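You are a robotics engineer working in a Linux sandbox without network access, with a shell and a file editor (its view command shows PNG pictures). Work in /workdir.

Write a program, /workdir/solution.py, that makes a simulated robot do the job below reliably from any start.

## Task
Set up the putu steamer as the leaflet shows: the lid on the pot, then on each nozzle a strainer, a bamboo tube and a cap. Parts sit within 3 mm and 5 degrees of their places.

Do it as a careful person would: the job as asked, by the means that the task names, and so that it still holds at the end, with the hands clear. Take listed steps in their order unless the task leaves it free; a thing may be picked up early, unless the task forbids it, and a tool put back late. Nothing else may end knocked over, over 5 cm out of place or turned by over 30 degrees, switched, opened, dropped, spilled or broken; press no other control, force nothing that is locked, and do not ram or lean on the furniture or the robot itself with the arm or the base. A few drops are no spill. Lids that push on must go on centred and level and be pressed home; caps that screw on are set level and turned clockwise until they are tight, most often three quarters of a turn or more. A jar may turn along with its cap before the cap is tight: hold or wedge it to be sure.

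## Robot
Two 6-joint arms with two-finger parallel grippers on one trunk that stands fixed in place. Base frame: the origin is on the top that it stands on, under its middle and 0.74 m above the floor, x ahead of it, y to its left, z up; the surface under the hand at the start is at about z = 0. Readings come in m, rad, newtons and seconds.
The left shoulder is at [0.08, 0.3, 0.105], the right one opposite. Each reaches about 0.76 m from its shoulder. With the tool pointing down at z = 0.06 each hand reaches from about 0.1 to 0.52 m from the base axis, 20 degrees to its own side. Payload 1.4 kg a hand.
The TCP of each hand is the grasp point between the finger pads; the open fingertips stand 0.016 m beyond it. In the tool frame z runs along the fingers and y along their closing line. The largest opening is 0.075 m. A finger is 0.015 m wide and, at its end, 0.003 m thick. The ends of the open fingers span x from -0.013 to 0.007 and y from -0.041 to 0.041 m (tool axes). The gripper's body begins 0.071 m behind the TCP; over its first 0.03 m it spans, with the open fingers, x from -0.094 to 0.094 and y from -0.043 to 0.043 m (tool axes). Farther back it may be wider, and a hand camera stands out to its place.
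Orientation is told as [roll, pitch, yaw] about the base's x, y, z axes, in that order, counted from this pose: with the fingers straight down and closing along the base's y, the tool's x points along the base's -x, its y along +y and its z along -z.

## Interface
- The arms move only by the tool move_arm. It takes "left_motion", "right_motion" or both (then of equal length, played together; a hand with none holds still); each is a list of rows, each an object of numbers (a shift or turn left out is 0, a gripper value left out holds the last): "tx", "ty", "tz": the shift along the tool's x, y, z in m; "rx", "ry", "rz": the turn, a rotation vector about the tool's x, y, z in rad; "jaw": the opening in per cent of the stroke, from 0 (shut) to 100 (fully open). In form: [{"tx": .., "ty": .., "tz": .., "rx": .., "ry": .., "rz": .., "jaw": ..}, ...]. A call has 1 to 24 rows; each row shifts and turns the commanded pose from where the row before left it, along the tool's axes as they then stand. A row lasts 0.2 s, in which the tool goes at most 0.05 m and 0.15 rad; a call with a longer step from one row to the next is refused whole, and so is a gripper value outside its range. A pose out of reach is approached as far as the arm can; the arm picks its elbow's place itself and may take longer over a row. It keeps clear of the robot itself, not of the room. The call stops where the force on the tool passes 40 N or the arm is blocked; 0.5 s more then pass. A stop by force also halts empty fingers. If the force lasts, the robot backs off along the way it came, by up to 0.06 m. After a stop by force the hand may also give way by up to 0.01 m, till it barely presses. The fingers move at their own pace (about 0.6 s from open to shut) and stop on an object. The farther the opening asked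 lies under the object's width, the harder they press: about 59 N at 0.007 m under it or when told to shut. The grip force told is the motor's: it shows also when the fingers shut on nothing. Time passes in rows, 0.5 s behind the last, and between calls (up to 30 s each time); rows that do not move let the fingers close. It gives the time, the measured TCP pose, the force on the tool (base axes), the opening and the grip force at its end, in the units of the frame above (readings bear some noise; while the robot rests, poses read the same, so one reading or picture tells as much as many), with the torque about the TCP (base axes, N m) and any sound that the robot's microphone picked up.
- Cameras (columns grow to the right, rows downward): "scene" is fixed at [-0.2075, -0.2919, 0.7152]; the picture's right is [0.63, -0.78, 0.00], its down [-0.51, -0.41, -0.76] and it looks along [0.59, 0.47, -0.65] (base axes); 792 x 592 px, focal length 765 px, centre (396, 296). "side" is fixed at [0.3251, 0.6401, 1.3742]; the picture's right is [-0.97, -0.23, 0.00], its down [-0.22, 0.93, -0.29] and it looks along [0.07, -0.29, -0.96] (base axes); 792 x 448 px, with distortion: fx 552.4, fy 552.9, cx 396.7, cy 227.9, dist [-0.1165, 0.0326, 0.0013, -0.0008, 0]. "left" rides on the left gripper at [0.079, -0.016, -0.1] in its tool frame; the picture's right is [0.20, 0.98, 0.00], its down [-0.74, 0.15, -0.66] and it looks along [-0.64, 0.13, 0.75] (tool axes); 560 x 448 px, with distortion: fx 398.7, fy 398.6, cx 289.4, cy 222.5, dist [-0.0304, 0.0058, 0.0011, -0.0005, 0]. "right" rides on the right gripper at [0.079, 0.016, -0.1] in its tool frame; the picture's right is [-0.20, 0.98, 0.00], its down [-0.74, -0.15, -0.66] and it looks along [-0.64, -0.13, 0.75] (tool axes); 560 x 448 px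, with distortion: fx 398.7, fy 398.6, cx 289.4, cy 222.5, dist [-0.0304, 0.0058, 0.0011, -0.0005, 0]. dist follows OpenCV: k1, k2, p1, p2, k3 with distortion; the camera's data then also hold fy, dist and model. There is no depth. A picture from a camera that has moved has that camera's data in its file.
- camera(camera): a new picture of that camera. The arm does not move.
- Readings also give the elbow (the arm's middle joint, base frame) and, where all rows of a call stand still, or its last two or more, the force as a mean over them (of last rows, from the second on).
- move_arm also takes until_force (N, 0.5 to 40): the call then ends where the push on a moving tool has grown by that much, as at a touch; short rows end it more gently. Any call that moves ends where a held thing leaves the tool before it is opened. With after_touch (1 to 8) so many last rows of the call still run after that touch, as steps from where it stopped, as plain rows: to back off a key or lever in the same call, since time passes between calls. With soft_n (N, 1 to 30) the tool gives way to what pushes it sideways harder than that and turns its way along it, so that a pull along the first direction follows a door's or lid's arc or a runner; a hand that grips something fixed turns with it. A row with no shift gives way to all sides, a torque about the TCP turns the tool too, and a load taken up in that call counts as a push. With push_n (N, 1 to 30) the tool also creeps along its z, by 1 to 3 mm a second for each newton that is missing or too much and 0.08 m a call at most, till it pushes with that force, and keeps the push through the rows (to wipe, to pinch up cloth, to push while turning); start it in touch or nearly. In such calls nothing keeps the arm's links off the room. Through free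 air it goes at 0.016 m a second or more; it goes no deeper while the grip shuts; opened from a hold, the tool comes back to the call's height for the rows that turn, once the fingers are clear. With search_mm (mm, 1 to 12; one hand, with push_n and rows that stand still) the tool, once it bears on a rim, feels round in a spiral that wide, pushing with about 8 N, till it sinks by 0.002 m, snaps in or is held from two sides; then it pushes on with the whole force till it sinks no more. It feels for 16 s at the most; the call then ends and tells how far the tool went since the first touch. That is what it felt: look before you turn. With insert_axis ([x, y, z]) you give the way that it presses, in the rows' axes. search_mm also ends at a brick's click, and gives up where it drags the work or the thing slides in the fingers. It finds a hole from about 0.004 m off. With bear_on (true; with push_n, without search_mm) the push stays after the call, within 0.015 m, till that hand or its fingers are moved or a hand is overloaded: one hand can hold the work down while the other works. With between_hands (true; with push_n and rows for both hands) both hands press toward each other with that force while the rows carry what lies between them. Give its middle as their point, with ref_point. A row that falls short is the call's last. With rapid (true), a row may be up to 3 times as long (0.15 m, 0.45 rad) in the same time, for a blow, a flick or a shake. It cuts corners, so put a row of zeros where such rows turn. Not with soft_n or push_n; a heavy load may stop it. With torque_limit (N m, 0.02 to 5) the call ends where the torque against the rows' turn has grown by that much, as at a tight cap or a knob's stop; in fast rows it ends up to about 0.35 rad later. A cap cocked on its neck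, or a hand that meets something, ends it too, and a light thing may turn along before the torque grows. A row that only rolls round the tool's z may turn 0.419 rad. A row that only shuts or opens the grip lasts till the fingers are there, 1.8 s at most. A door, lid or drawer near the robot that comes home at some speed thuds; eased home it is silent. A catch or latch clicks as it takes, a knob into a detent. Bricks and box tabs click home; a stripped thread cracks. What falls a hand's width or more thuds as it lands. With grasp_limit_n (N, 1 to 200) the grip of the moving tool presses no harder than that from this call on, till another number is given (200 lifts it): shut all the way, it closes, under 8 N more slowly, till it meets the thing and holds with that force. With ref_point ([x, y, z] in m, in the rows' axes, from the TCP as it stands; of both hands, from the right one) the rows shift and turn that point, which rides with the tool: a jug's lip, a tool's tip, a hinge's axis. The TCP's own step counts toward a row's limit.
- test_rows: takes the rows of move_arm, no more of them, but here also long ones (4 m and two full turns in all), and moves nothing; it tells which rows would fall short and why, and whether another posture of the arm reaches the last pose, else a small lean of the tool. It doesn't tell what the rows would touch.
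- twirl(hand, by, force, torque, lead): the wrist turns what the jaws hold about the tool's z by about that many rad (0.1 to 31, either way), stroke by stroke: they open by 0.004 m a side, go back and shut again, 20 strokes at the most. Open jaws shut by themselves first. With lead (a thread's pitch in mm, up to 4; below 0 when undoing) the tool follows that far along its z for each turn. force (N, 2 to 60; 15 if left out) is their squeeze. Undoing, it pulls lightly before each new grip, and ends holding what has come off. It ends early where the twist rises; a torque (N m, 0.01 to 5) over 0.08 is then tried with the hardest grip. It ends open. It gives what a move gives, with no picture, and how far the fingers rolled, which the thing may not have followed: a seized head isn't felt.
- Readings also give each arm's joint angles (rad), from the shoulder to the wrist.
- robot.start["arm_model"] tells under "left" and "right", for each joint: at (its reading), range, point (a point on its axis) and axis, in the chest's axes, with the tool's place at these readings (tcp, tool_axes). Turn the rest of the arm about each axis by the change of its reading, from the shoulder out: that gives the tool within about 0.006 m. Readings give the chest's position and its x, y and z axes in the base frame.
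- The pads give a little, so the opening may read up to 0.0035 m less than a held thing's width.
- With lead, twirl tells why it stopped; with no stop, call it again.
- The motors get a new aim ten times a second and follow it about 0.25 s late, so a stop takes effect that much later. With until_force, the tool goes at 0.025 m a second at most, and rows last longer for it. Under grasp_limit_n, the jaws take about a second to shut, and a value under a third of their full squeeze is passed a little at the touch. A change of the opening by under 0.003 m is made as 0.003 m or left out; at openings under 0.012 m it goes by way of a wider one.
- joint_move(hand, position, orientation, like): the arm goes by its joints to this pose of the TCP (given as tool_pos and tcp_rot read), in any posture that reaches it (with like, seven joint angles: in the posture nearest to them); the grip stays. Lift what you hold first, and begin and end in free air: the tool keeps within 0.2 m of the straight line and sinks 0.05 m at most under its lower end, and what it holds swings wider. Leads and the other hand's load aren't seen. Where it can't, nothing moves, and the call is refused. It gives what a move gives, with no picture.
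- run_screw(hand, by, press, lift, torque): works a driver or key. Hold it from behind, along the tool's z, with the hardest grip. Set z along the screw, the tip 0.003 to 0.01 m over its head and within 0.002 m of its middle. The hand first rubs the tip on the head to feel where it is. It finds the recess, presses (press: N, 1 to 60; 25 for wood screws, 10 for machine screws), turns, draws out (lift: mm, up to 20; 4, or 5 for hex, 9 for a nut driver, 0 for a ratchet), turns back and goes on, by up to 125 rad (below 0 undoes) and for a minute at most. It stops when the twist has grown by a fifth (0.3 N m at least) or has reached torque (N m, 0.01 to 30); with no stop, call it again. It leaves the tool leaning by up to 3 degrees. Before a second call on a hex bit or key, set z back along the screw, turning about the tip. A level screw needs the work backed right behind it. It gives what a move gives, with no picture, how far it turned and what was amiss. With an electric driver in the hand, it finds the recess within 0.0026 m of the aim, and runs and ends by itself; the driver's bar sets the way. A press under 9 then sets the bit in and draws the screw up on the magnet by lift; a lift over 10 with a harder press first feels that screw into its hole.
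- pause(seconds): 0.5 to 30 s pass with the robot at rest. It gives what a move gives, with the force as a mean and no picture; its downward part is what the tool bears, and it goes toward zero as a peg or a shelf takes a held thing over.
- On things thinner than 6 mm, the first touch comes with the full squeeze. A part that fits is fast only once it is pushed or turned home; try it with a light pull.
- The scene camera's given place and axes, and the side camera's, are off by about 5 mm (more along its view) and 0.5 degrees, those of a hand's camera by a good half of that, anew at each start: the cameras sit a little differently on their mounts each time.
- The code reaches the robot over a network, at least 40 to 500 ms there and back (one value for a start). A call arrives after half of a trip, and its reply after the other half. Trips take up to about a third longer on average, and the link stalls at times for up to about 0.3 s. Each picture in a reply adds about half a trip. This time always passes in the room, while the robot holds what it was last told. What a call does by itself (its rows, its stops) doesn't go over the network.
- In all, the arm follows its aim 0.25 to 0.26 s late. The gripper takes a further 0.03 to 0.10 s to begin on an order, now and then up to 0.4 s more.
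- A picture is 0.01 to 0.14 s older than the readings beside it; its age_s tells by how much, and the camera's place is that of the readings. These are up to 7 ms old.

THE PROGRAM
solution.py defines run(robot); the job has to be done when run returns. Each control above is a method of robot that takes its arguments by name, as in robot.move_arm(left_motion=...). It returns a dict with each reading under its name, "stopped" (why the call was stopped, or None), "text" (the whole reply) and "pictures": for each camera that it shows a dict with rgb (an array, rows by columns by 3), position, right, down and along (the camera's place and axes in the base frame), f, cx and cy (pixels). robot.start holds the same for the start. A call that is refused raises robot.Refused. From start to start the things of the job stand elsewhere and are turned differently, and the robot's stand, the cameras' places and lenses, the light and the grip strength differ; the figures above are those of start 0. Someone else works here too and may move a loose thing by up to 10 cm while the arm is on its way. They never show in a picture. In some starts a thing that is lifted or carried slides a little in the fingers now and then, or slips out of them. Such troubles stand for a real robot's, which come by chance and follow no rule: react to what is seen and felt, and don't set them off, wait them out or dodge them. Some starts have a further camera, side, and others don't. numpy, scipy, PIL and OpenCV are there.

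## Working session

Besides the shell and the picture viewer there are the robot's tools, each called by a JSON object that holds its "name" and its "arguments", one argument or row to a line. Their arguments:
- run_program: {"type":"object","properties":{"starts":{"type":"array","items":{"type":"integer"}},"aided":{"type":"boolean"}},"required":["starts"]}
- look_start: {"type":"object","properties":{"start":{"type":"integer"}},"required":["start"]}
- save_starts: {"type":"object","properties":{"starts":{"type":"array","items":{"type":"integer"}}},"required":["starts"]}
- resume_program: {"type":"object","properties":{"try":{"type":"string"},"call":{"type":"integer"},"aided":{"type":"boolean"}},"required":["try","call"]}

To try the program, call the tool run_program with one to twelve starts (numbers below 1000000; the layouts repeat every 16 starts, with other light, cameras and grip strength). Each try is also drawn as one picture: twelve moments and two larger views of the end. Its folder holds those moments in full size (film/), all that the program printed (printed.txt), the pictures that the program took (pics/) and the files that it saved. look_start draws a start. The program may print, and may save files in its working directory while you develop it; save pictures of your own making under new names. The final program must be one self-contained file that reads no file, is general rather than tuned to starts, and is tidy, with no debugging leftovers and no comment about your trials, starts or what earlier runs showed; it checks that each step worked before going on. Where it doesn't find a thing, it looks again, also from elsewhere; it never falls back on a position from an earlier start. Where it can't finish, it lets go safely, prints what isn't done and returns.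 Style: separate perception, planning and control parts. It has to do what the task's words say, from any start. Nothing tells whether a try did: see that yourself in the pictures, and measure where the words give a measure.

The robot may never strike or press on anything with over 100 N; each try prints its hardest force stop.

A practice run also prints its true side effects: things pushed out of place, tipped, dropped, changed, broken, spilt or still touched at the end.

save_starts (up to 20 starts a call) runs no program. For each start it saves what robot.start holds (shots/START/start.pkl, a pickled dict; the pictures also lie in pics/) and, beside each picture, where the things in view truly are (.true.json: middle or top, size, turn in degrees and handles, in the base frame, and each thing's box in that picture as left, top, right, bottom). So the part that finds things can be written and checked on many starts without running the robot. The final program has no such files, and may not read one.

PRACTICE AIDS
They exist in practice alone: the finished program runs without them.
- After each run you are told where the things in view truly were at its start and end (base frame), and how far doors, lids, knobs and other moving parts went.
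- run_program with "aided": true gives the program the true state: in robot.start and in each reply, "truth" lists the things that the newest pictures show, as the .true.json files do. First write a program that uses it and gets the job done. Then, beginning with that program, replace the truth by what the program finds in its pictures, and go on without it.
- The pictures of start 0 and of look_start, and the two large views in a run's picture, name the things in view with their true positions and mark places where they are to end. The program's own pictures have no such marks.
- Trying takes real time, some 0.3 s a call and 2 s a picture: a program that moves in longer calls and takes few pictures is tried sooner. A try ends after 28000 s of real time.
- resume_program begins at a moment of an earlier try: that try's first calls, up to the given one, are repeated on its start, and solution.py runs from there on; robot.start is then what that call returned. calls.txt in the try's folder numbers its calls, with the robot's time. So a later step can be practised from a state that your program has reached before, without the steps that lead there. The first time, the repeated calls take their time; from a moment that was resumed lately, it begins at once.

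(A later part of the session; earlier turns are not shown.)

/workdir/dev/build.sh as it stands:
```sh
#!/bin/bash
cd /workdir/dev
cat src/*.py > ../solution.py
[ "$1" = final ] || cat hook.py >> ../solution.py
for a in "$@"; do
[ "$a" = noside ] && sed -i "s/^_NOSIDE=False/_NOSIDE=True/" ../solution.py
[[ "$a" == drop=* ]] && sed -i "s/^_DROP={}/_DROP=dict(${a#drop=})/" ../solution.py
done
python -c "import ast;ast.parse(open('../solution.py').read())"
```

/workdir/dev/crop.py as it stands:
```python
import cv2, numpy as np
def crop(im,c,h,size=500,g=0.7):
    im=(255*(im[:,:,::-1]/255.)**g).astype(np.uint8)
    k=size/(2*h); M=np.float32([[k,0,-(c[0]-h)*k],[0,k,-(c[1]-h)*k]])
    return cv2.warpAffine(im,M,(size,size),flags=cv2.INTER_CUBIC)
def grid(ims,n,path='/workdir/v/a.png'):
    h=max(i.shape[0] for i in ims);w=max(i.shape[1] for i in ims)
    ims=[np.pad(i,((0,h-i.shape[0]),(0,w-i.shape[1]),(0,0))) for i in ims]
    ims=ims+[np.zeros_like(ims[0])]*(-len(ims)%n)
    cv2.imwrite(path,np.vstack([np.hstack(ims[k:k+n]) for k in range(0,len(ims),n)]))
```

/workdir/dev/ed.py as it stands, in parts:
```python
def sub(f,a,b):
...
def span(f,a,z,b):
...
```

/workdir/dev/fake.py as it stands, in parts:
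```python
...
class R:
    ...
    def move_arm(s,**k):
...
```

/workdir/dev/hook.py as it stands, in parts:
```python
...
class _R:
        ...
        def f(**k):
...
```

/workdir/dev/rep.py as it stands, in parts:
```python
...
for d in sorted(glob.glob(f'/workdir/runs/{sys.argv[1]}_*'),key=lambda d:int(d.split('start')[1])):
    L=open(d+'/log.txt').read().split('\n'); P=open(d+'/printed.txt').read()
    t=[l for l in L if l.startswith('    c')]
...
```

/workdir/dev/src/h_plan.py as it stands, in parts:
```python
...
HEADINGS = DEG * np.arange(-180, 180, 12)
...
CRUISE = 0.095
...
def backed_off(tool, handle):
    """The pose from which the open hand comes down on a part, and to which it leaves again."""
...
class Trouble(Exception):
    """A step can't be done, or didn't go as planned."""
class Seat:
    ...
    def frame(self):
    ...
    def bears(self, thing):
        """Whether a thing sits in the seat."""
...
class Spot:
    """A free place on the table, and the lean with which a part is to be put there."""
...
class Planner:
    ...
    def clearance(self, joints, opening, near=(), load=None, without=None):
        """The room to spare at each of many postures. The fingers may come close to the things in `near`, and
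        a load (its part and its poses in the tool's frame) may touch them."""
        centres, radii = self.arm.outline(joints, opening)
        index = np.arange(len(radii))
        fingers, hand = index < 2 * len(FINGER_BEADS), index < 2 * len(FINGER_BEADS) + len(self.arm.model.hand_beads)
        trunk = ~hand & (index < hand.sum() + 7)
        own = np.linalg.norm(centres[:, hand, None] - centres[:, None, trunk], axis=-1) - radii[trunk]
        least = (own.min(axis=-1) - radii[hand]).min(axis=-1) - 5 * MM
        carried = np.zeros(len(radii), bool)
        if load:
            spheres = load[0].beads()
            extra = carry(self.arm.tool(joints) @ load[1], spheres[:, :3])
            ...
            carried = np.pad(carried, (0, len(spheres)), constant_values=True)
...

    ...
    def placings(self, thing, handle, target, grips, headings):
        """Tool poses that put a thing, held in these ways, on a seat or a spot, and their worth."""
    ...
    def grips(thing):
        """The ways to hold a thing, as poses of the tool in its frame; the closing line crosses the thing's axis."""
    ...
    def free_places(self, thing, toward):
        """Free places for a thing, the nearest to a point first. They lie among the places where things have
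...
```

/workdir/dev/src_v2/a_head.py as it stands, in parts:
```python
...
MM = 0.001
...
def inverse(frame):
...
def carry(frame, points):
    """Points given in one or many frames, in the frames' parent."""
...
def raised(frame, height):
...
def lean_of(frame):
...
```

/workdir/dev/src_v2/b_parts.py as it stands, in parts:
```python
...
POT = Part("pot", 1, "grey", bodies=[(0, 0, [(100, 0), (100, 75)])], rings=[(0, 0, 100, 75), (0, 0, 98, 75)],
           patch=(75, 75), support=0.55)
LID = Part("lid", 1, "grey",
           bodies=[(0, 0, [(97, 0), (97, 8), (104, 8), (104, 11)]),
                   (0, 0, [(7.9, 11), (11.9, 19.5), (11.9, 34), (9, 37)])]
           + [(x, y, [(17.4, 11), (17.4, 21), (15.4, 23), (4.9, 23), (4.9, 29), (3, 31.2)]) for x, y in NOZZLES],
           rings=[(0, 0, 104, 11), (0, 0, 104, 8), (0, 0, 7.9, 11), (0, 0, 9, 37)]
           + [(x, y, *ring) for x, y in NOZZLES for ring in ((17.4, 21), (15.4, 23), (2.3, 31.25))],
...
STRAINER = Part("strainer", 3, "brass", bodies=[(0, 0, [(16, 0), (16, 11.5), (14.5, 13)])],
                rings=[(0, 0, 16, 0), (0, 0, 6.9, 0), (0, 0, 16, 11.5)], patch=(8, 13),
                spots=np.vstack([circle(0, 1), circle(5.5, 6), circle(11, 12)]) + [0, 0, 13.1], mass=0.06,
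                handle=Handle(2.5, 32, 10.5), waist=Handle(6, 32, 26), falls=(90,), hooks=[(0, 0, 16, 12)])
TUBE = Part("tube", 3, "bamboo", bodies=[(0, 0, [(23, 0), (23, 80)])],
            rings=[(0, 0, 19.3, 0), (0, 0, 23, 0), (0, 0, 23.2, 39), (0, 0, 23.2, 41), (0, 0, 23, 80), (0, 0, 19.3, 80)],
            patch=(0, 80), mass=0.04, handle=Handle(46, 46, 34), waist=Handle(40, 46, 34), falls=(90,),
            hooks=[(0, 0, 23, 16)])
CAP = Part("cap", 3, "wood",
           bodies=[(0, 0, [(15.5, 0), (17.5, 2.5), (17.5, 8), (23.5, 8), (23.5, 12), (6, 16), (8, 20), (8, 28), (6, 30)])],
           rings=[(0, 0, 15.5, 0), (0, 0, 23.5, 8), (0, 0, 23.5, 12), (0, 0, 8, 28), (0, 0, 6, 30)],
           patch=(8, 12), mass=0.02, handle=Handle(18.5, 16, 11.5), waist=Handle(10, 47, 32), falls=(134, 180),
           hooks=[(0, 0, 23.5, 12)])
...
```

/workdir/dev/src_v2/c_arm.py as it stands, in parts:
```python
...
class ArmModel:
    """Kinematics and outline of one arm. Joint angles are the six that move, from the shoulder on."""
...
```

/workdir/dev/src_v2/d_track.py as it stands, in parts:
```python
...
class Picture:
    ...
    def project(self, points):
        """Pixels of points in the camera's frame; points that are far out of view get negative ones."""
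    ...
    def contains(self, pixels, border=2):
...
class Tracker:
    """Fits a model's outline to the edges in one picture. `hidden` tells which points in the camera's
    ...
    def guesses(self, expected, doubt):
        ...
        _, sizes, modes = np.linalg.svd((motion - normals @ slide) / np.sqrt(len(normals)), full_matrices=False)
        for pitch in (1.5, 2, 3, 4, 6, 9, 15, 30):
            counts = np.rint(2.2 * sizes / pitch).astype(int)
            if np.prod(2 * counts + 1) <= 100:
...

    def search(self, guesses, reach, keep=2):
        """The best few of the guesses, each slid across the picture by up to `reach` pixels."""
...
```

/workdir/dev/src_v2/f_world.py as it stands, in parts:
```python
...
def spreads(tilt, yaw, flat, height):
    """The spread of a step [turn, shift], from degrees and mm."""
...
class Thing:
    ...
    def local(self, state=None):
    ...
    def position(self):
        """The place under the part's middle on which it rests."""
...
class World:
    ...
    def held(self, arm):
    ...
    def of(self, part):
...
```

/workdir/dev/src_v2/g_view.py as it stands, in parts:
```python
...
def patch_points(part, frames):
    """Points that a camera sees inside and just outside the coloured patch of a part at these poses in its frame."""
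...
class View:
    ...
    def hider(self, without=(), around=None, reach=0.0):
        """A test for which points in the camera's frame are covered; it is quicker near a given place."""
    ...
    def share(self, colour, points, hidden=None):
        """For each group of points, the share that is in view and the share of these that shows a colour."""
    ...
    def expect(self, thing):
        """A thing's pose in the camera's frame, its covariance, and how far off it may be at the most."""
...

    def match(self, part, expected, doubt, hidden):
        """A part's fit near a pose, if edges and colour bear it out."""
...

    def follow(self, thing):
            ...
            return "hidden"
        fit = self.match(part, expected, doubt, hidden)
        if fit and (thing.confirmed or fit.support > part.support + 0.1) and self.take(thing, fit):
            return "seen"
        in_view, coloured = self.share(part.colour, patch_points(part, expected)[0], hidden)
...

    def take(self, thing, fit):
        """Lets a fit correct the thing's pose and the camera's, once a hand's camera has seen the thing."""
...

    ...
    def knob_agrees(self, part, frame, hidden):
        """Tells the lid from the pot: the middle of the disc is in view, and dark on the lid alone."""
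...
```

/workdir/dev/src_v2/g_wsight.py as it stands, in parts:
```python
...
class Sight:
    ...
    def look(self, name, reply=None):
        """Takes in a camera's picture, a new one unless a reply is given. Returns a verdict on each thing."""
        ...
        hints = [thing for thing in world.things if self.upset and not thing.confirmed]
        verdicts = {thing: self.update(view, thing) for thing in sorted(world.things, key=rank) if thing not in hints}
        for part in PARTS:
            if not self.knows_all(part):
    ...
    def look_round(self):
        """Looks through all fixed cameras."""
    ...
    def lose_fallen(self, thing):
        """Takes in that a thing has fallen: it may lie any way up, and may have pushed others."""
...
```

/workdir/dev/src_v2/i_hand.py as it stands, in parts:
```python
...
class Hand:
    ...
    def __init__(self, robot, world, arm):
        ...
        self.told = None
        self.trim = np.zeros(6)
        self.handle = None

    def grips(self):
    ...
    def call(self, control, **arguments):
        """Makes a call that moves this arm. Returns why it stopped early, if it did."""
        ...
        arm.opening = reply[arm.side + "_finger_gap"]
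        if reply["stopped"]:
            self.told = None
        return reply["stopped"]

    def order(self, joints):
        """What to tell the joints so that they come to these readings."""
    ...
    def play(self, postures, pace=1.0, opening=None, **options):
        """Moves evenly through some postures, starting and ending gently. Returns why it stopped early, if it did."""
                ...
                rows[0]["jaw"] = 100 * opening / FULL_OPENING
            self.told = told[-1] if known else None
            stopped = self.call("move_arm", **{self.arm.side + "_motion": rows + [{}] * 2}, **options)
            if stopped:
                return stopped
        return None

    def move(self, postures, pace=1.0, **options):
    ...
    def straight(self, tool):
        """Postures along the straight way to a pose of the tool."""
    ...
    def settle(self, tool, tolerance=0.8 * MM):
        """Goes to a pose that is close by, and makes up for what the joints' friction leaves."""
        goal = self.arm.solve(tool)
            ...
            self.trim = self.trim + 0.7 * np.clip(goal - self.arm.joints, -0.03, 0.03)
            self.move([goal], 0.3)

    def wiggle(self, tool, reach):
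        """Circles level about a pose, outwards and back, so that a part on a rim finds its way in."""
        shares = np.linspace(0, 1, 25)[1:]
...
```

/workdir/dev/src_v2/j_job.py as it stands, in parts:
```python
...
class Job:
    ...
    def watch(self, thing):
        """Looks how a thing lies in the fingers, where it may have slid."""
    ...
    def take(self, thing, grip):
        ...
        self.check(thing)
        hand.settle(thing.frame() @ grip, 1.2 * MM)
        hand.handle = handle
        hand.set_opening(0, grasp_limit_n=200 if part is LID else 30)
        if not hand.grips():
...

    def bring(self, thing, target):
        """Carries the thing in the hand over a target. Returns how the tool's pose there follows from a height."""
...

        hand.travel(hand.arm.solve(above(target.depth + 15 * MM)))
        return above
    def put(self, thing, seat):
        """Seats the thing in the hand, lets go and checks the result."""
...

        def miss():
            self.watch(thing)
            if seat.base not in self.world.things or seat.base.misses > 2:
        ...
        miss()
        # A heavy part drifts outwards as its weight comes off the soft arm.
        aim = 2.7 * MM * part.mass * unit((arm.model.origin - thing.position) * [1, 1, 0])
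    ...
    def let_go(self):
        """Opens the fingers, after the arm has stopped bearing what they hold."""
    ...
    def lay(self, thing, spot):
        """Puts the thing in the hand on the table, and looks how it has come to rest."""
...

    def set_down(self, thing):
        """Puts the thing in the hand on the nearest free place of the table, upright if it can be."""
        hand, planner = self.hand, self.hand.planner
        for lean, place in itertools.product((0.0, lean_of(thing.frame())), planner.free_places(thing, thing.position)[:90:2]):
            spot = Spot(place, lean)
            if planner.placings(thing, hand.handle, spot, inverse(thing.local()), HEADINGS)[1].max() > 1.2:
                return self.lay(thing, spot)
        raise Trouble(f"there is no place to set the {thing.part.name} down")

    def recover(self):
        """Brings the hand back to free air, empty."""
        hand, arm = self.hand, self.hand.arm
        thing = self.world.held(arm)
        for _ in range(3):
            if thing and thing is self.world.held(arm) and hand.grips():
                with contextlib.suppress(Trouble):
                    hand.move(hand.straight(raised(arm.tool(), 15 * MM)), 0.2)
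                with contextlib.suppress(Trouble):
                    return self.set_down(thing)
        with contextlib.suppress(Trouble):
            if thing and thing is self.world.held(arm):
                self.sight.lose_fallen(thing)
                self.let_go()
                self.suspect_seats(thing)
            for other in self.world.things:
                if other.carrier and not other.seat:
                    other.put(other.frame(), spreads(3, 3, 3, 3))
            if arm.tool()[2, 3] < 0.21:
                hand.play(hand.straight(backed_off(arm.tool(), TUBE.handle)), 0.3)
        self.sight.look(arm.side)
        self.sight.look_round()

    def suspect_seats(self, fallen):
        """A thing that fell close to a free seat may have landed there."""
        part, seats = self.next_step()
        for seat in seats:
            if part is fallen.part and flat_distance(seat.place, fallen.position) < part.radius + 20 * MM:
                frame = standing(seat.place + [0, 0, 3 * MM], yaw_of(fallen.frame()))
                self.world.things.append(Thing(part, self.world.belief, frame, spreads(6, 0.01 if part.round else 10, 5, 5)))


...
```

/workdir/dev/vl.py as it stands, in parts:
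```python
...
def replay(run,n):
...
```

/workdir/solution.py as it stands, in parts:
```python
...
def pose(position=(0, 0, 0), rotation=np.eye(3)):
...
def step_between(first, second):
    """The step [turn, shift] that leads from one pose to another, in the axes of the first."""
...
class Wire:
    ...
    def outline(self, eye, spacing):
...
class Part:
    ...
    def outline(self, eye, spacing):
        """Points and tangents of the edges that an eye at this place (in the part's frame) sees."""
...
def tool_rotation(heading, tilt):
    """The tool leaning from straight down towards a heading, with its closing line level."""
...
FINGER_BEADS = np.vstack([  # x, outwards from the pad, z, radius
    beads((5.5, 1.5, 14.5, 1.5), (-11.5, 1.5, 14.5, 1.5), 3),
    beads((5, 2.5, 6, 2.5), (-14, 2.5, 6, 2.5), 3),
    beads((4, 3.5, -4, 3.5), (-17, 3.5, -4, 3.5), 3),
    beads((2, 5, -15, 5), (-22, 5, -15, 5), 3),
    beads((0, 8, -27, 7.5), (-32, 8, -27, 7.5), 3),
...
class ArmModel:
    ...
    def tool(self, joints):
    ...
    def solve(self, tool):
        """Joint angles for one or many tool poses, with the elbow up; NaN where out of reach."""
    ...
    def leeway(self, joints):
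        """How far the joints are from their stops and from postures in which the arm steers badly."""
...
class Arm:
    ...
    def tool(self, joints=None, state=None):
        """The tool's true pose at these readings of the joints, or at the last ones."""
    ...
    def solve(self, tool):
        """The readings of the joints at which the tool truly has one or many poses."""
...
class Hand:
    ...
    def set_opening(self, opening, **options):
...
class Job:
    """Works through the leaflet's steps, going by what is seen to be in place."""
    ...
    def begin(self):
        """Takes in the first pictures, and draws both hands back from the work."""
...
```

```bash
cd /workdir/dev; ./build.sh final; cat >> ../solution.py <<'E'


def run(robot):
    import pickle
    job=Job(robot); job.begin(); hand=job.hands[0]; arm=hand.arm; model=arm.model
    rng=np.random.default_rng(1); out=[]
    def own(j):
        c,r=model.outline(j,0.04); n=2*len(FINGER_BEADS)+len(model.hand_beads)
        return (np.linalg.norm(c[:,:n,None]-c[:,None,n:n+7],axis=-1)-r[n:n+7]-r[:n,None]).min(axis=(1,2))
    N=40000
    sw=rng.uniform(-1.5,1.5,N); o=rng.uniform(0.06,0.25,N)
    T=pose(np.c_[0.06+o*np.cos(sw),0.3+o*np.sin(sw),rng.uniform(0.01,0.2,N)],tool_rotation(sw+rng.uniform(-2.2,2.2,N),rng.uniform(-0.8,0.8,N)))
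    J=model.solve(T); ok=model.leeway(J)>0.03; T,J=T[ok],J[ok]; c=own(J); ok=(c>-0.005)&(c<0.06); T,J,c=T[ok][:260],J[ok][:260],c[ok][:260]
    hand.set_opening(0.04)
    here=model.tool(hand.told)
    for i in range(len(T)):
        via=model.tool(np.linspace(hand.told,J[i],9))
        rows=[dict(zip(("rx","ry","rz","tx","ty","tz"),s.tolist())) for s in step_between(via[:-1],via[1:])]
        try: r=robot.test_rows(left_motion=rows)
        except robot.Refused as e: r={'text':'REF '+str(e)}
        out.append((J[i],c[i],r['text']))
        if i<6: print(round(c[i]*1e3),list(r.keys()),r['text'][:500])
    pickle.dump(out,open('tests.pkl','wb'))
    goal=pose([0.154,0.271,0.13],tool_rotation(-0.3,0))
    for z in (0.13,0.09,0.06,0.04,0.13):
        j=model.solve(pose([0.154,0.271,z],tool_rotation(-0.3,0)))
        via=model.tool(np.linspace(hand.told,j,15)); hand.told=j
        rows=[dict(zip(("rx","ry","rz","tx","ty","tz"),s.tolist())) for s in step_between(via[:-1],via[1:])]
        r=robot.move_arm(left_motion=rows+[{}]*2)
        print(z,own(j[None]),[k for k in r if not k.startswith(('left','right'))],r['stopped'],r['left_tool_pos'],r['text'][:420])
E
echo ok
```

```text
ok
```

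{"name": "run_program", "arguments": {
  "starts": [0],
  "aided": true
}}

```text
start 0: the program ran to its end; ended at 139 s after 278 calls; force stops 0; side effects: none; picture: runs/015_start0/film.png
truly, at the start (base frame, m): putu pot middle [0.366, 0.125, 0.038], turned -50.0 degrees; nozzle lid middle [0.602, 0.298, 0.019], turned -137.0 degrees; brass strainer middle [0.419, 0.329, 0.007], turned -87.0 degrees; bamboo tube middle [0.281, 0.294, 0.04], turned 68.0 degrees; wooden cap middle [0.199, 0.242, 0.015], turned 131.0 degrees; brass strainer middle [0.443, 0.421, 0.007], turned 110.0 degrees; bamboo tube middle [0.457, -0.025, 0.04], turned 98.0 degrees; wooden cap middle [0.352, -0.198, 0.015], turned 115.0 degrees; brass strainer middle [0.547, 0.448, 0.007], turned 150.0 degrees; bamboo tube middle [0.171, -0.041, 0.04], turned -98.0 degrees; wooden cap middle [0.237, -0.108, 0.015], turned -82.0 degrees; steamer leaflet middle [0.647, -0.081, 0.133], turned -139.0 degrees
truly, at the end (base frame, m): putu pot middle [0.366, 0.125, 0.038], turned -50.0 degrees; nozzle lid middle [0.602, 0.298, 0.019], turned -137.0 degrees; brass strainer middle [0.419, 0.329, 0.007], turned -87.0 degrees; bamboo tube middle [0.281, 0.294, 0.04], turned 68.0 degrees; wooden cap middle [0.199, 0.242, 0.015], turned 131.0 degrees; brass strainer middle [0.443, 0.421, 0.007], turned 110.0 degrees; bamboo tube middle [0.457, -0.025, 0.04], turned 98.0 degrees; wooden cap middle [0.352, -0.198, 0.015], turned 115.0 degrees; brass strainer middle [0.547, 0.448, 0.007], turned 150.0 degrees; bamboo tube middle [0.171, -0.041, 0.04], turned -98.0 degrees; wooden cap middle [0.237, -0.108, 0.015], turned -82.0 degrees
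t_mean force: [1.08, 0.36, 0.8]
left_wrist_torque: [0.02, -0.01, -0.01]
left_finger_gap: 0.04
left_grasp_force: 0.1
left_joint angles: [0.297, -0.508, 0.0, 2.176, 1.464, 1.569, 0.0]
left_elbow: [-0.0439, 0.3322, 0.336]
right_tool_pos: [0.2297, -0.2995, 0.2317]
right_tcp_rot: [0.004, -0.49, 
0.09 [-0.00332662] ['stopped', 'text', 'time_s', 'chest position', 'chest axes', 'truth', 'pictures'] None [0.1545, 0.2709, 0.1078] time_s: 128.1
left_tool_pos: [0.1545, 0.2709, 0.1078]
left_tcp_rot: [-0.002, -0.002, -0.3]
left_wrist_force: [-0.1, 0.0, 0.5]
left_wrist_torque: [-0.03, 0.02, -0.04]
left_finger_gap: 0.04
left_grasp_force: 0.0
left_joint angles: [0.297, -0.511, 0.0, 2.272, 1.381, 1.569, -0.003]
left_elbow: [-0.0451, 0.3321, 0.3349]
left hand out of reach, approached as far as the arm can: row 10 (row 10: the arm would meet the robot'
0.06 [-0.02073693] ['stopped', 'text', 'time_s', 'chest position', 'chest axes', 'truth', 'pictures'] None [0.1544, 0.271, 0.1077] time_s: 132.1
left_tool_pos: [0.1544, 0.271, 0.1077]
left_tcp_rot: [-0.002, 0.0, -0.3]
left_wrist_force: [0.8, -0.3, 0.7]
left_mean force: [-0.11, 0.29, 0.34]
left_wrist_torque: [-0.02, 0.04, -0.03]
left_finger_gap: 0.04
left_grasp_force: 0.1
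left_joint angles: [0.297, -0.511, 0.0, 2.272, 1.381, 1.569, -0.003]
left_elbow: [-0.0451, 0.3321, 0.3349]
right_tool_pos: [0.2297, -0.2995, 0.2317]
right_tcp_rot: [0.004, -0.49
0.04 [-0.0264172] ['stopped', 'text', 'time_s', 'chest position', 'chest axes', 'truth', 'pictures'] None [0.1544, 0.271, 0.1076] time_s: 136.2
left_tool_pos: [0.1544, 0.271, 0.1076]
left_tcp_rot: [-0.002, 0.0, -0.3]
left_wrist_force: [0.5, -0.5, 0.6]
left_mean force: [-0.09, -0.24, -0.02]
left_wrist_torque: [0.03, 0.02, 0.01]
left_finger_gap: 0.04
left_grasp_force: 0.1
left_joint angles: [0.297, -0.511, 0.0, 2.272, 1.381, 1.569, -0.003]
left_elbow: [-0.0451, 0.3321, 0.3349]
right_tool_pos: [0.2297, -0.2995, 0.2317]
right_tcp_rot: [0.004, -0.49
0.13 [0.01184801] ['stopped', 'text', 'time_s', 'chest position', 'chest axes', 'truth', 'pictures'] None [0.1614, 0.2701, 0.1502] time_s: 138.7
left_tool_pos: [0.1614, 0.2701, 0.1502]
left_tcp_rot: [-0.002, -0.004, -0.298]
left_wrist_force: [0.0, -0.4, -1.5]
left_wrist_torque: [-0.04, -0.04, 0.0]
left_finger_gap: 0.04
left_grasp_force: 0.0
left_joint angles: [0.288, -0.466, 0.0, 2.077, 1.525, 1.569, -0.01]
left_elbow: [-0.035, 0.3281, 0.3411]
left hand out of reach, approached as far as the arm can: row 8 (row 8: joint 4 at its end (1 is at the
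```

```bash
cd /workdir/dev; cut -c1-500 ../runs/015_start0/printed.txt | head -30; cat > /tmp/q5.py <<'E'
import sys; sys.path.insert(0,'/workdir/dev')
from lib import *
import collections,re
R=pickle.load(open('/workdir/runs/015_start0/tests.pkl','rb'))
print(collections.Counter(re.sub(r'[-\d.]+','#',t)[:170] for _,_,t in R).most_common(8))
E
python /tmp/q5.py
```

```text
0 ['stopped', 'text', 'left hand would fall short', 'truth', 'pictures'] left hand would fall short: row 7, 8 (row 7: the arm would meet the robot's body; short by 0.032 m and 0.175 rad; no clear posture reaches the last pose from here; it does with the tool turned by [-0.087, 0.244, 0.0] rad about the base axes)
60 ['stopped', 'text', 'every row is in reach', 'truth', 'pictures'] every row is in reach
56 ['stopped', 'text', 'every row is in reach', 'truth', 'pictures'] every row is in reach
36 ['stopped', 'text', 'every row is in reach', 'truth', 'pictures'] every row is in reach
9 ['stopped', 'text', 'left hand would fall short', 'truth', 'pictures'] left hand would fall short: row 8 (row 8: the arm would meet the robot's body; short by 0.004 m and 0.017 rad; no clear posture reaches the last pose from here; it does with the tool turned by [-0.017, 0.262, 0.0] rad about the base axes)
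60 ['stopped', 'text', 'every row is in reach', 'truth', 'pictures'] every row is in reach
0.13 [0.01184801] ['stopped', 'text', 'time_s', 'chest position', 'chest axes', 'truth', 'pictures'] None [0.155, 0.2705, 0.1308] time_s: 125.2
left_tool_pos: [0.155, 0.2705, 0.1308]
left_tcp_rot: [-0.002, -0.011, -0.297]
left_wrist_force: [0.3, 0.7, 0.3]
left_mean force: [1.08, 0.36, 0.8]
left_wrist_torque: [0.02, -0.01, -0.01]
left_finger_gap: 0.04
left_grasp_force: 0.1
left_joint angles: [0.297, -0.508, 0.0, 2.176, 1.464, 1.569, 0.0]
left_elbow: [-0.0439, 0.3322, 0.336]
right_tool_pos: [0.2297, -0.2995, 0.2317]
right_tcp_rot: [0.004, -0.49, 
0.09 [-0.00332662] ['stopped', 'text', 'time_s', 'chest position', 'chest axes', 'truth', 'pictures'] None [0.1545, 0.2709, 0.1078] time_s: 128.1
left_tool_pos: [0.1545, 0.2709, 0.1078]
left_tcp_rot: [-0.002, -0.002, -0.3]
left_wrist_force: [-0.1, 0.0, 0.5]
left_wrist_torque: [-0.03, 0.02, -0.04]
left_finger_gap: 0.04
left_grasp_force: 0.0
left_joint angles: [0.297, -0.511, 0.0, 2.272, 1.381, 1.569, -0.003]
left_elbow: [-0.0451, 0.3321, 0.3349]
left hand out of reach, approached as far as the arm can: row 10 (row 10: the arm would meet the robot'
0.06 [-0.02073693] ['stopped', 'text', 'time_s', 'chest position', 'chest axes', 'truth', 'pictures'] None [0.1544, 0.271, 0.1077] time_s: 132.1
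left_tool_pos: [0.1544, 0.271, 0.1077]
[('every row is in reach', 218), ("left hand would fall short: row # (row #: the arm would meet the robot's body; short by # m and # rad; no clear posture reaches the last pose from here; it does with the ", 19), ("left hand would fall short: row # (row #: the arm would meet the robot's body; short by # m and # rad; no clear posture reaches the last pose from here)", 11), ("left hand would fall short: row #, # (row #: the arm would meet the robot's body; short by # m and # rad; no clear posture reaches the last pose from here)", 7), ("left hand would fall short: row #, # (row #: the arm would meet the robot's body; short by # m and # rad; no clear posture reaches the last pose from here; it does with t", 2), ("left hand would fall short: row #, #, # (row #: the arm would meet the robot's body; short by # m and # rad; no clear posture reaches the last pose from here; it does wit", 2), ("left hand would fall short: row #, #, # (row #: the arm would meet the robot's body; short by # m and # rad; another posture of the arm reaches the last pose)", 1)]
```

```bash
cd /workdir/dev; cat > /tmp/q5.py <<'E'
import sys; sys.path.insert(0,'/workdir/dev')
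from lib import *
import collections,re
R=pickle.load(open('/workdir/runs/015_start0/tests.pkl','rb'))
J=np.array([r[0] for r in R]); c=np.array([r[1] for r in R]); bad=np.array(['fall short' in r[2] for r in R])
for lo in range(-5,60,5):
    m=(c*1e3>=lo)&(c*1e3<lo+5); print(lo,m.sum(),bad[m].sum())
model=ArmModel('left'); C,r=model.outline(J,.04); n=2*len(FINGER_BEADS)+len(model.hand_beads)
G=np.linalg.norm(C[:,:n,None]-C[:,None,n:n+7],axis=-1)-r[n:n+7]-r[:n,None]
for i in np.argsort(-c*bad)[:14]:
    a,b=np.unravel_index(G[i].argmin(),G[i].shape); print(round(c[i]*1e3),a-2*len(FINGER_BEADS),b,(1e3*(C[i,a]-model.origin)).round(),J[i].round(2),re.search(r'short by [\d.]+',R[i][2]).group(0))
print('good')
for i in np.argsort(c+bad)[:10]:
    a,b=np.unravel_index(G[i].argmin(),G[i].shape); print(round(c[i]*1e3),a-2*len(FINGER_BEADS),b,(1e3*(C[i,a]-model.origin)).round(),J[i].round(2))
E
python /tmp/q5.py
```

```text
-5 9 9
0 14 9
5 17 7
10 25 5
15 20 6
20 19 2
25 23 3
30 21 1
35 23 0
40 20 0
45 27 0
50 20 0
55 22 0
33 16 4 [ 35. 111.  69.] [-1.72  0.27  2.26  1.28  1.41  0.2 ] short by 0.006
27 2 2 [  -2. -104.  -12.] [ 1.61 -0.47  2.59  1.08  2.01  1.71] short by 0.024
27 -4 2 [  6. -99.  -3.] [ 1.77 -0.41  2.48  1.14  1.68 -0.99] short by 0.015
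26 -27 2 [-5. 98.  7.] [-1.92 -0.34  2.44  1.21  1.38  0.86] short by 0.014
21 16 1 [  5.  86. -37.] [-1.49 -0.48  2.67  0.43  1.46 -0.19] short by 0.009
21 -27 2 [-17.  91.  -5.] [-2.02 -0.17  2.44  1.23  1.31  0.61] short by 0.006
20 16 1 [-37.  73. -61.] [-1.71 -0.67  2.8   0.43  1.16 -0.54] short by 0.028
18 8 2 [-35.  88.  -9.] [-1.72 -0.55  2.63  1.05  1.45  1.65] short by 0.021
17 3 1 [-13. -83. -60.] [ 2.13 -0.12  2.75  0.9   2.15 -0.93] short by 0.014
16 -27 2 [-3. 87.  6.] [-2.05 -0.34  2.48  1.24  1.29  0.85] short by 0.019
16 5 2 [62. 70. -6.] [-1.21 -0.32  2.6   1.17  1.02  1.03] short by 0.003
15 0 2 [ 49. -79.  10.] [ 0.97 -0.5   2.53  1.29  1.06 -1.91] short by 0.032
15 2 2 [13. 90. -2.] [-1.9  -0.45  2.62  1.07  1.32  1.15] short by 0.025
12 16 3 [39. 55. 56.] [-0.11 -0.18  2.46  1.11  1.7  -0.46] short by 0.028
good
1 -3 2 [58. 41. 10.] [-0.13 -0.33  2.5   1.4   2.   -0.74]
1 0 2 [ 74.  10. -12.] [ 0.53 -0.09  2.66  1.13  2.13 -0.7 ]
3 2 2 [ 71. -21. -21.] [-0.33 -0.14  2.68  1.07  1.09  0.75]
4 16 4 [95. 20. 95.] [-0.11  0.23  2.23  1.41  1.7  -0.14]
5 -46 0 [ 48.   6. -81.] [-0.36  0.16  2.41  1.24  1.44  0.17]
6 -27 2 [23. 70. 20.] [-0.84 -0.78  2.51  1.28  2.09  1.3 ]
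6 -24 2 [14. 75. 16.] [-1.16 -0.64  2.49  1.29  1.55  1.81]
7 2 2 [ 78.   7. -24.] [-0.56 -0.22  2.66  1.03  1.2   0.81]
7 16 3 [ 4. 39. 77.] [-0.91 -0.57  2.33  1.15  1.5  -0.32]
7 -27 2 [74. 22. 15.] [ 0.03 -0.69  2.5   1.3   2.09  1.49]
```

```bash
cd /workdir/dev; cat ed.py; cat > /tmp/e1.py <<'E'
import sys; sys.path.insert(0,'/workdir/dev')
from ed import *
# search cost
sub('d_track.py','''        for pitch in (1.5, 2, 3, 4, 6, 9, 15, 30):
            counts''','''        for pitch in 1.5 * 1.4 ** np.arange(30):
            counts''')
# outline that is belied
span('g_view.py','    def match(self, part, expected','    def take(self, thing, fit)','''    def bears_out(self, part, fit, hidden):
        """Whether edges and colour both speak for a part's fit."""
        self.last = fit
        in_view, coloured = self.share(part.colour, patch_points(part, fit.frame)[0], hidden)
        return (fit.support > part.support and fit.count >= 20 and in_view > 0.25
                and coloured > np.clip(1.6 - 2 * fit.support, 0.15, 0.55))

    def follow(self, thing):
        """Looks for a thing where it should be. Tells whether it is "seen", "gone", "missed" or "hidden"."""
        part = thing.part
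        expected, doubt, scatter = self.expect(thing)
        middle = carry(expected, part.middle)
        twins = [np.linalg.norm(other.position - thing.position) for other in self.world.of(part) if other is not thing]
        if (middle[2] < 0.02 or not self.picture.contains(self.picture.project(middle), -150)
                or scatter > max(0.7 * min(twins, default=1.0), part.radius)):
            return "hidden"
        hidden = self.hider([thing], middle, np.hypot(part.radius, part.height / 2) + scatter)
        in_view, coloured = self.share(part.colour, patch_points(part, expected)[0], hidden)
        outline_tells = not self.arm and thing.confirmed and not thing.carrier
        if in_view < 0.15 and not outline_tells:
            return "hidden"
        fit = Tracker(self.picture, part, hidden).fit(expected, doubt)
        sure = thing.confirmed or fit.support > part.support + 0.1
        if self.bears_out(part, fit, hidden) and sure and self.take(thing, fit):
            return "seen"
        if (outline_tells and fit.count >= 60 and fit.support < 0.2
                or in_view > 0.5 and coloured < 0.15 and scatter < 1.2 * part.radius):
            return "gone"
        return "missed" if in_view > 0.75 and middle[2] < 0.45 else "hidden"

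''')
sub('g_view.py','''            fit = self.match(part, expected, doubt, hidden)
            if fit and fit.support > part.support + 0.1 and self.knob_agrees(part, fit.frame, hidden):
''','''            fit = Tracker(self.picture, part, hidden).fit(expected, doubt)
            if (fit.support > part.support + 0.1 and self.bears_out(part, fit, hidden)
                    and self.knob_agrees(part, fit.frame, hidden)):
''')
sub('g_wsight.py','''for thing in sorted(world.things, key=rank) if thing not in hints}''','''for thing in sorted(world.things, key=rank)
                    if thing not in hints and not (thing.part is POT and world.bears(thing))}''')
# own body
span('h_plan.py','        own = np.linalg.norm(centres[:, hand, None]','        carried = np.zeros','''        own = np.linalg.norm(centres[:, hand, None] - centres[:, None, trunk], axis=-1) - radii[trunk]
        least = (own.min(axis=-1) - radii[hand]).min(axis=-1) - MM * np.maximum(8 + 10 * np.abs(joints[:, 0]), 14)
''')
# falling short
span('i_hand.py','        if reply["stopped"]:\n','    def order(self','''        short = "out of reach" in reply["text"]
        astray = self.told is not None and self.lag() > (10 if short else 45) * MM
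        if reply["stopped"] or short or astray:
            self.told = None
        return reply["stopped"] or (f"the {arm.side} arm hasn't got to where it was sent" if astray else None)

    def lag(self):
        """How far the tool is from where it should have come to."""
        tools = self.arm.model.tool(np.array([self.told, self.order(self.arm.joints)]) - self.trim)
        return np.linalg.norm(tools[0, :3, 3] - tools[1, :3, 3])

''')
sub('i_hand.py','''        self.trim = np.zeros(6)
        model = self.arm.model
        told =''','''        self.told, self.trim = None, np.zeros(6)
        model = self.arm.model
        told =''')
sub('i_hand.py','''            self.told = told[-1] if known else None
            stopped = self.call("move_arm", **{self.arm.side + "_motion": rows + [{}] * 2}, **options)
            if stopped:''','''            self.told = told[-1]
            stopped = self.call("move_arm", **{self.arm.side + "_motion": rows + [{}] * 2}, **options)
            known = known and self.told is not None
            if not known:
                self.told = None
            if stopped:''')
sub('i_hand.py','''        """Goes to a pose that is close by, and makes up for what the joints' friction leaves."""''','''        """Goes to a pose that is close by, and makes up for what the joints' friction leaves. Returns what
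        distance is left."""''')
sub('i_hand.py','''            self.move([goal], 0.3)

''','''            self.move([goal], 0.3)
        return np.linalg.norm(tool[:3, 3] - self.arm.tool()[:3, 3])

''')
# job
sub('j_job.py','''        hand.settle(thing.frame() @ grip, 1.2 * MM)
        hand.handle = handle
''','''        if hand.settle(thing.frame() @ grip, 1.2 * MM) > 6 * MM:
            raise Trouble(f"the fingers don't get round the {part.name}")
        hand.handle, hand.taken_from = handle, thing.position * [1, 1, 0]
''')
sub('i_hand.py','''        self.handle = None
''','''        self.handle = self.taken_from = None
''')
sub('j_job.py','''    def bring(self, thing, target):''','''    def bring(self, thing, target, headroom=15 * MM):''')
sub('j_job.py','above(target.depth + 15 * MM)))','above(target.depth + headroom)))')
span('j_job.py','        def miss():\n            self.watch(thing)','        # A heavy part','''        def check_seat():
            if seat.base not in self.world.things or seat.base.misses > 2:
                raise Trouble(f"the {seat.base.part.name} isn't where it was")

        def miss():
            self.watch(thing)
            check_seat()
            return seat.miss(thing)

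        check_seat()
        above = self.bring(thing, seat, (20 if part is LID else 15) * MM)
        miss()
''')
span('j_job.py','    def set_down(self, thing):','    def suspect_seats','''    def set_down(self, thing):
        """Puts the thing in the hand back on the table, as near as can be to where it was, and upright if it can be."""
        hand, planner = self.hand, self.hand.planner
        if not self.world.of(POT):
            # The pot may now stand anywhere, so it is looked for before the hand comes down.
            with contextlib.suppress(Trouble):
                self.bring(thing, Spot(hand.taken_from, 0.0), CRUISE)
            self.sight.look_round()
        places = [hand.taken_from, *planner.free_places(thing, hand.taken_from)[:90:2]]
        for lean, place in itertools.product((0.0, lean_of(thing.frame())), places):
            spot = Spot(place, lean)
            if planner.placings(thing, hand.handle, spot, inverse(thing.local()), HEADINGS)[1].max() > 1.2:
                return self.lay(thing, spot)
        raise Trouble(f"there is no place to set the {thing.part.name} down")

    def recover(self):
        """Brings the hand back to free air, empty."""
        hand, arm = self.hand, self.hand.arm
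        thing = self.world.held(arm)

        def holding():
            return thing and thing is self.world.held(arm) and hand.grips()

        for _ in range(3):
            if holding():
                with contextlib.suppress(Trouble):
                    hand.move(hand.straight(raised(arm.tool(), 15 * MM)), 0.2)
                with contextlib.suppress(Trouble):
                    return self.set_down(thing)
        if holding():
            with contextlib.suppress(Trouble):
                hand.play(hand.straight(raised(arm.tool(), -thing.position[2])), 0.2, until_force=5)
        with contextlib.suppress(Trouble):
            if thing and thing is self.world.held(arm):
                self.sight.lose_fallen(thing)
                self.let_go()
                self.suspect_seats(thing)
            for other in self.world.things:
                if other.carrier and not other.seat:
                    other.put(other.frame(), spreads(3, 3, 3, 3))
            if arm.tool()[2, 3] < 0.21:
                hand.play(hand.straight(backed_off(arm.tool(), TUBE.handle)), 0.3)
        self.sight.look(arm.side)
        self.sight.look_round()

''')
E
python /tmp/e1.py && ./build.sh && cat t9.py && cat t10.py
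```

```text
def sub(f,a,b):
    f='/workdir/dev/'+(f if '/' in f or f=='hook.py' else 'src/'+f); s=open(f).read(); assert s.count(a)==1,(f,a,s.count(a)); open(f,'w').write(s.replace(a,b))
def span(f,a,z,b):
    f='/workdir/dev/'+(f if '/' in f or f=='hook.py' else 'src/'+f); s=open(f).read(); assert s.count(a)==1,(f,a,s.count(a)); i=s.index(a); j=s.index(z,i+1) if z else len(s); open(f,'w').write(s[:i]+b+s[j:])
from t6 import *
class Rb:
    def __init__(s,n): s.start=pickle.load(open(f'/workdir/shots/{n}/start.pkl','rb'))
def truthjob(s):
    j=Job(Rb(s)); w=j.world
    for t in truth(s):
        p=NAME.get(t['name'])
        if p is None: w.leaflet=standing([*t['centre'][:2],0],t['yaw']*DEG); continue
        th=Thing(p,w.belief,standing([*t['centre'][:2],0],(t['yaw']+90)*DEG),spreads(.1,2,1,.3)); th.confirmed=True; w.things.append(th); w.footprints.append(th.position)
    for a in w.arms.values(): w.belief.mean[a.sag]=-a.SAG; a.joints=REST.copy()
    j.sight.look_round=lambda:None
    return j
if __name__=='__main__':
  for s in map(int,sys.argv[1:]):
    j=truthjob(s); out=[]; t0=time.time()
    def carry_out(plan):
        j.hand=plan.hand; th=plan.thing
        tools,worth=plan.hand.planner.placings(th,th.handle,plan.target,plan.grip,plan.target.headings)
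        out.append(f'{plan.hand.arm.side[0]}{th.part.name[:3]}{desc(plan.grip)}'+('' if isinstance(plan.target,Seat) else f'>{plan.target.place[:2].round(2)}'))
        th.put(tools[worth.argmax()]@inverse(plan.grip),spreads(1,1,1,1))
        if isinstance(plan.target,Seat): j.assign(th,plan.target); j.fix(th,plan.target)
    def rake(th):
        hand=j.hand
        way=hand.planner.raking(th); d=way[2][:3,3]-way[1][:3,3]; z=way[1][:3,2]
        out.append(f'RAKE{hand.arm.side[0]}{th.part.name[:3]}{th.position[:2].round(3)} tilt{np.degrees(np.arccos(-z[2])):.0f} lee{hand.arm.model.leeway(hand.arm.solve(way)).min():.2f}')
        th.put(shifted(th.frame(),d*.85),spreads(.1,1,1,.1))
    j.carry_out=carry_out; j.switch_to=lambda h:setattr(j,'hand',h); j.rake=rake
    try:
        for _ in range(16):
            p,seats=j.next_step()
            if not p: break
            j.fill(p,seats)
    except Trouble as e: out.append('TROUBLE '+str(e))
    print(s,*out,f'{time.time()-t0:.1f}s')
from t9 import *
def jobat(run,n):
    d=loadlook(run,n); s=int(run.split('.')[1])
    j=Job.__new__(Job); j.robot=Rb(s%16); j.world=w=d['world']; j.sight=Sight(j.robot,w); j.sight.__dict__.update({k:v for k,v in d.get('sight',{}).items() if k!='world'})
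    j.hands=[Hand(j.robot,w,a) for a in w.arms.values()]; j.hand=j.hands[0]; j.sight.look_round=lambda:None
    return j
def why(pl,q,opening):
    c,r=pl.arm.outline(q[None],opening); out=[]
    for key,shape,frame,m in pl.obstacles():
        g=(shape.distance(carry(frame,c))-r)[0]; out.append((g.min()-m,getattr(getattr(key,'part',None),'name',type(key).__name__),g.argmin()))
    return [(round(a*1e3),b,int(c)) for a,b,c in sorted(out,key=lambda e:e[0])[:3]]
if __name__=='__main__':
    j=jobat('012.10',127); p,seats=j.next_step(); th=j.world.loose(p)[0]
    for h in j.hands:
        r=h.planner.grip(th,seats)
        if not r: print('none'); continue
        sc,g,_=r; T=backed_off(th.frame()@g,th.handle); q=h.arm.solve(T); op=wide_opening(th.handle)
        print(h.arm.side,sc,desc(g),np.degrees(bearing(T[:3,2])),q,h.arm.model.leeway(q),why(h.planner,q,op))
        for dz in (.01,.03,.06,.1,.15): q2=h.arm.solve(raised(T,dz)); print('   ',dz,h.arm.model.leeway(q2).round(2),why(h.planner,q2,op) if not np.isnan(q2).any() else '')
        t=time.time()
        try: print(h.planner.route(q,op))
        except Trouble as e: print(e)
        print(time.time()-t)
```

```bash
cd /workdir/dev; (python t9.py 0 1 2 3 4 5 6 7 > /tmp/a.txt 2>&1 &  python t9.py 8 9 10 11 12 13 14 15 > /tmp/b.txt 2>&1; wait); cat /tmp/a.txt /tmp/b.txt | cut -c1-420
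```

```text
0 llidt25 lstrt15 lstrt15 lstrt10 ltubt25 ltubt25 ltubt25 lcapt30 lcapt30 lcapt25 14.0s
1 RAKEllid[ 0.729 -0.06 ] tilt54 lee0.50 rlidt55 rstrt40 lstrt35 RAKElstr[0.758 0.181] tilt54 lee0.32 lstrt50 ltubt25 ltubt25 ltubt25 lcapt30 lcapt30 lcapt25 19.4s
2 llidt40 lstrt15 lstrt30 lstrt5 ltubt25 ltubt25 ltubt25 lcapt30 lcapt35 lcapt25 15.4s
3 llidt45 lstrt20 lstrt40 lstrt40 ltubt30 ltubt25 ltubt25 lcapt30 lcapt30 lcapt25 14.4s
4 llidt35 lstrt10 lstrt10 lstrt15 ltubt25 ltubt25 ltubt25 lcapt30 lcapt30 lcapt30 17.9s
5 llidt30 lstrt15 lstrt15 lstrt5 ltubt25 ltubt25 ltubt25 lcapt30 lcapt30 lcapt-30 17.0s
6 llidt45 lstrt15 lstrt10 lstrt25 ltubt25 ltubt25 ltubt25 lcapt25 lcapt25 lcapt-30 20.2s
7 llidt45 lstrt15 lstrt10 lstrt20 ltubt25 ltubt25 ltubt25 lcapt30 lcapt30 lcapt30 18.0s
8 llidt35 lstrt15 lstrt15 lstrt-0 ltubt25 ltubt25 ltubt25 lcapt30 lcapt30 lcapt30 17.8s
9 llidt35 lstrt15 lstrt15 lstrt40 ltubt25 ltubt30 ltubt25 lcapt30 lcapt30 lcapt30 13.5s
10 llidt55 lstrt25 lstrt35 lstrt15 ltubt30 ltubt35 ltubt25 lcapt35 lcapt35 rcapt35 13.9s
11 llidt25 lstrt15 lstrt15 lstrt5 ltubt25 ltubt25 ltubt25 lcapt30 lcapt30 lcapt30 18.5s
12 llidt30 lstrt15 lstrt20 lstrt25 ltubt25 ltubt25 ltubt10 lcapt30 lcapt25 lcapt25 15.8s
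13 llidt20 lstrt15 lstrt25 lstrt10 ltubt25 ltubt25 ltubt20 lcapt30 lcapt30 lcapt25 18.6s
14 llidt50 lstrt15 lstrt15 lstrt25 ltubt25 ltubt25 ltubt30 lcapt30 lcapt30 lcapt30 16.5s
15 llidt40 lstrt15 lstrt10 lstrt10 ltubt25 ltubt25 ltubt25 lcapt30 lcapt30 lcapt20 20.1s
```

```bash
cd /workdir/dev; cat > /tmp/q6.py <<'E'
import sys; sys.path.insert(0,'/workdir/dev')
from lib import *
from vl import replay
import re
NAME={'putu pot':POT,'nozzle lid':LID,'brass strainer':STRAINER,'bamboo tube':TUBE,'wooden cap':CAP}
tot=0
for run in sys.argv[1:]:
    d='/workdir/runs/'+run.replace('.','_start')
    ns=[int(m.group(1)) for m in (re.match(r'\s+#(\d+) (scene|side)',l) for l in open(d+'/log.txt')) if m][:70]
    for n in ns:
        dd,w,v=replay(run,n)
        for th in sorted(w.things,key=rank):
            if th.carrier or not th.confirmed or th.part is POT and w.bears(th): continue
            v.last=None; r=v.follow(th); f=v.last; tot+=1
            if f is not None and f.count>=60 and f.support<0.36:
                c=carry(th.frame(),th.part.middle); e=min([np.linalg.norm(c-t['centre']) for t in dd['truth'] if NAME.get(t['name']) is th.part],default=9)
                print(run,n,dd['name'],th.part.name,r,f.count,'%.2f'%f.support,'err %.0f'%(e*1e3))
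print(tot)
E
(python /tmp/q6.py 012.1 012.8 013.16 014.21 > /tmp/a.txt 2>&1 & python /tmp/q6.py 012.10 013.18 014.20 014.26 > /tmp/b.txt 2>&1; wait); cat /tmp/a.txt /tmp/b.txt
```

```text
014.21 19 scene pot gone 158 0.03 err 101
014.21 20 side pot gone 83 0.01 err 101
014.21 22 scene pot gone 104 0.07 err 101
014.21 51 scene pot gone 109 0.01 err 101
014.21 52 side pot gone 101 0.01 err 101
014.21 55 side pot gone 120 0.02 err 101
014.21 57 side pot gone 121 0.01 err 101
014.21 61 scene pot gone 132 0.00 err 101
014.21 62 side pot gone 93 0.00 err 101
1601
014.26 25 scene pot hidden 91 0.36 err 4
014.26 28 scene pot hidden 93 0.36 err 5
1500
```

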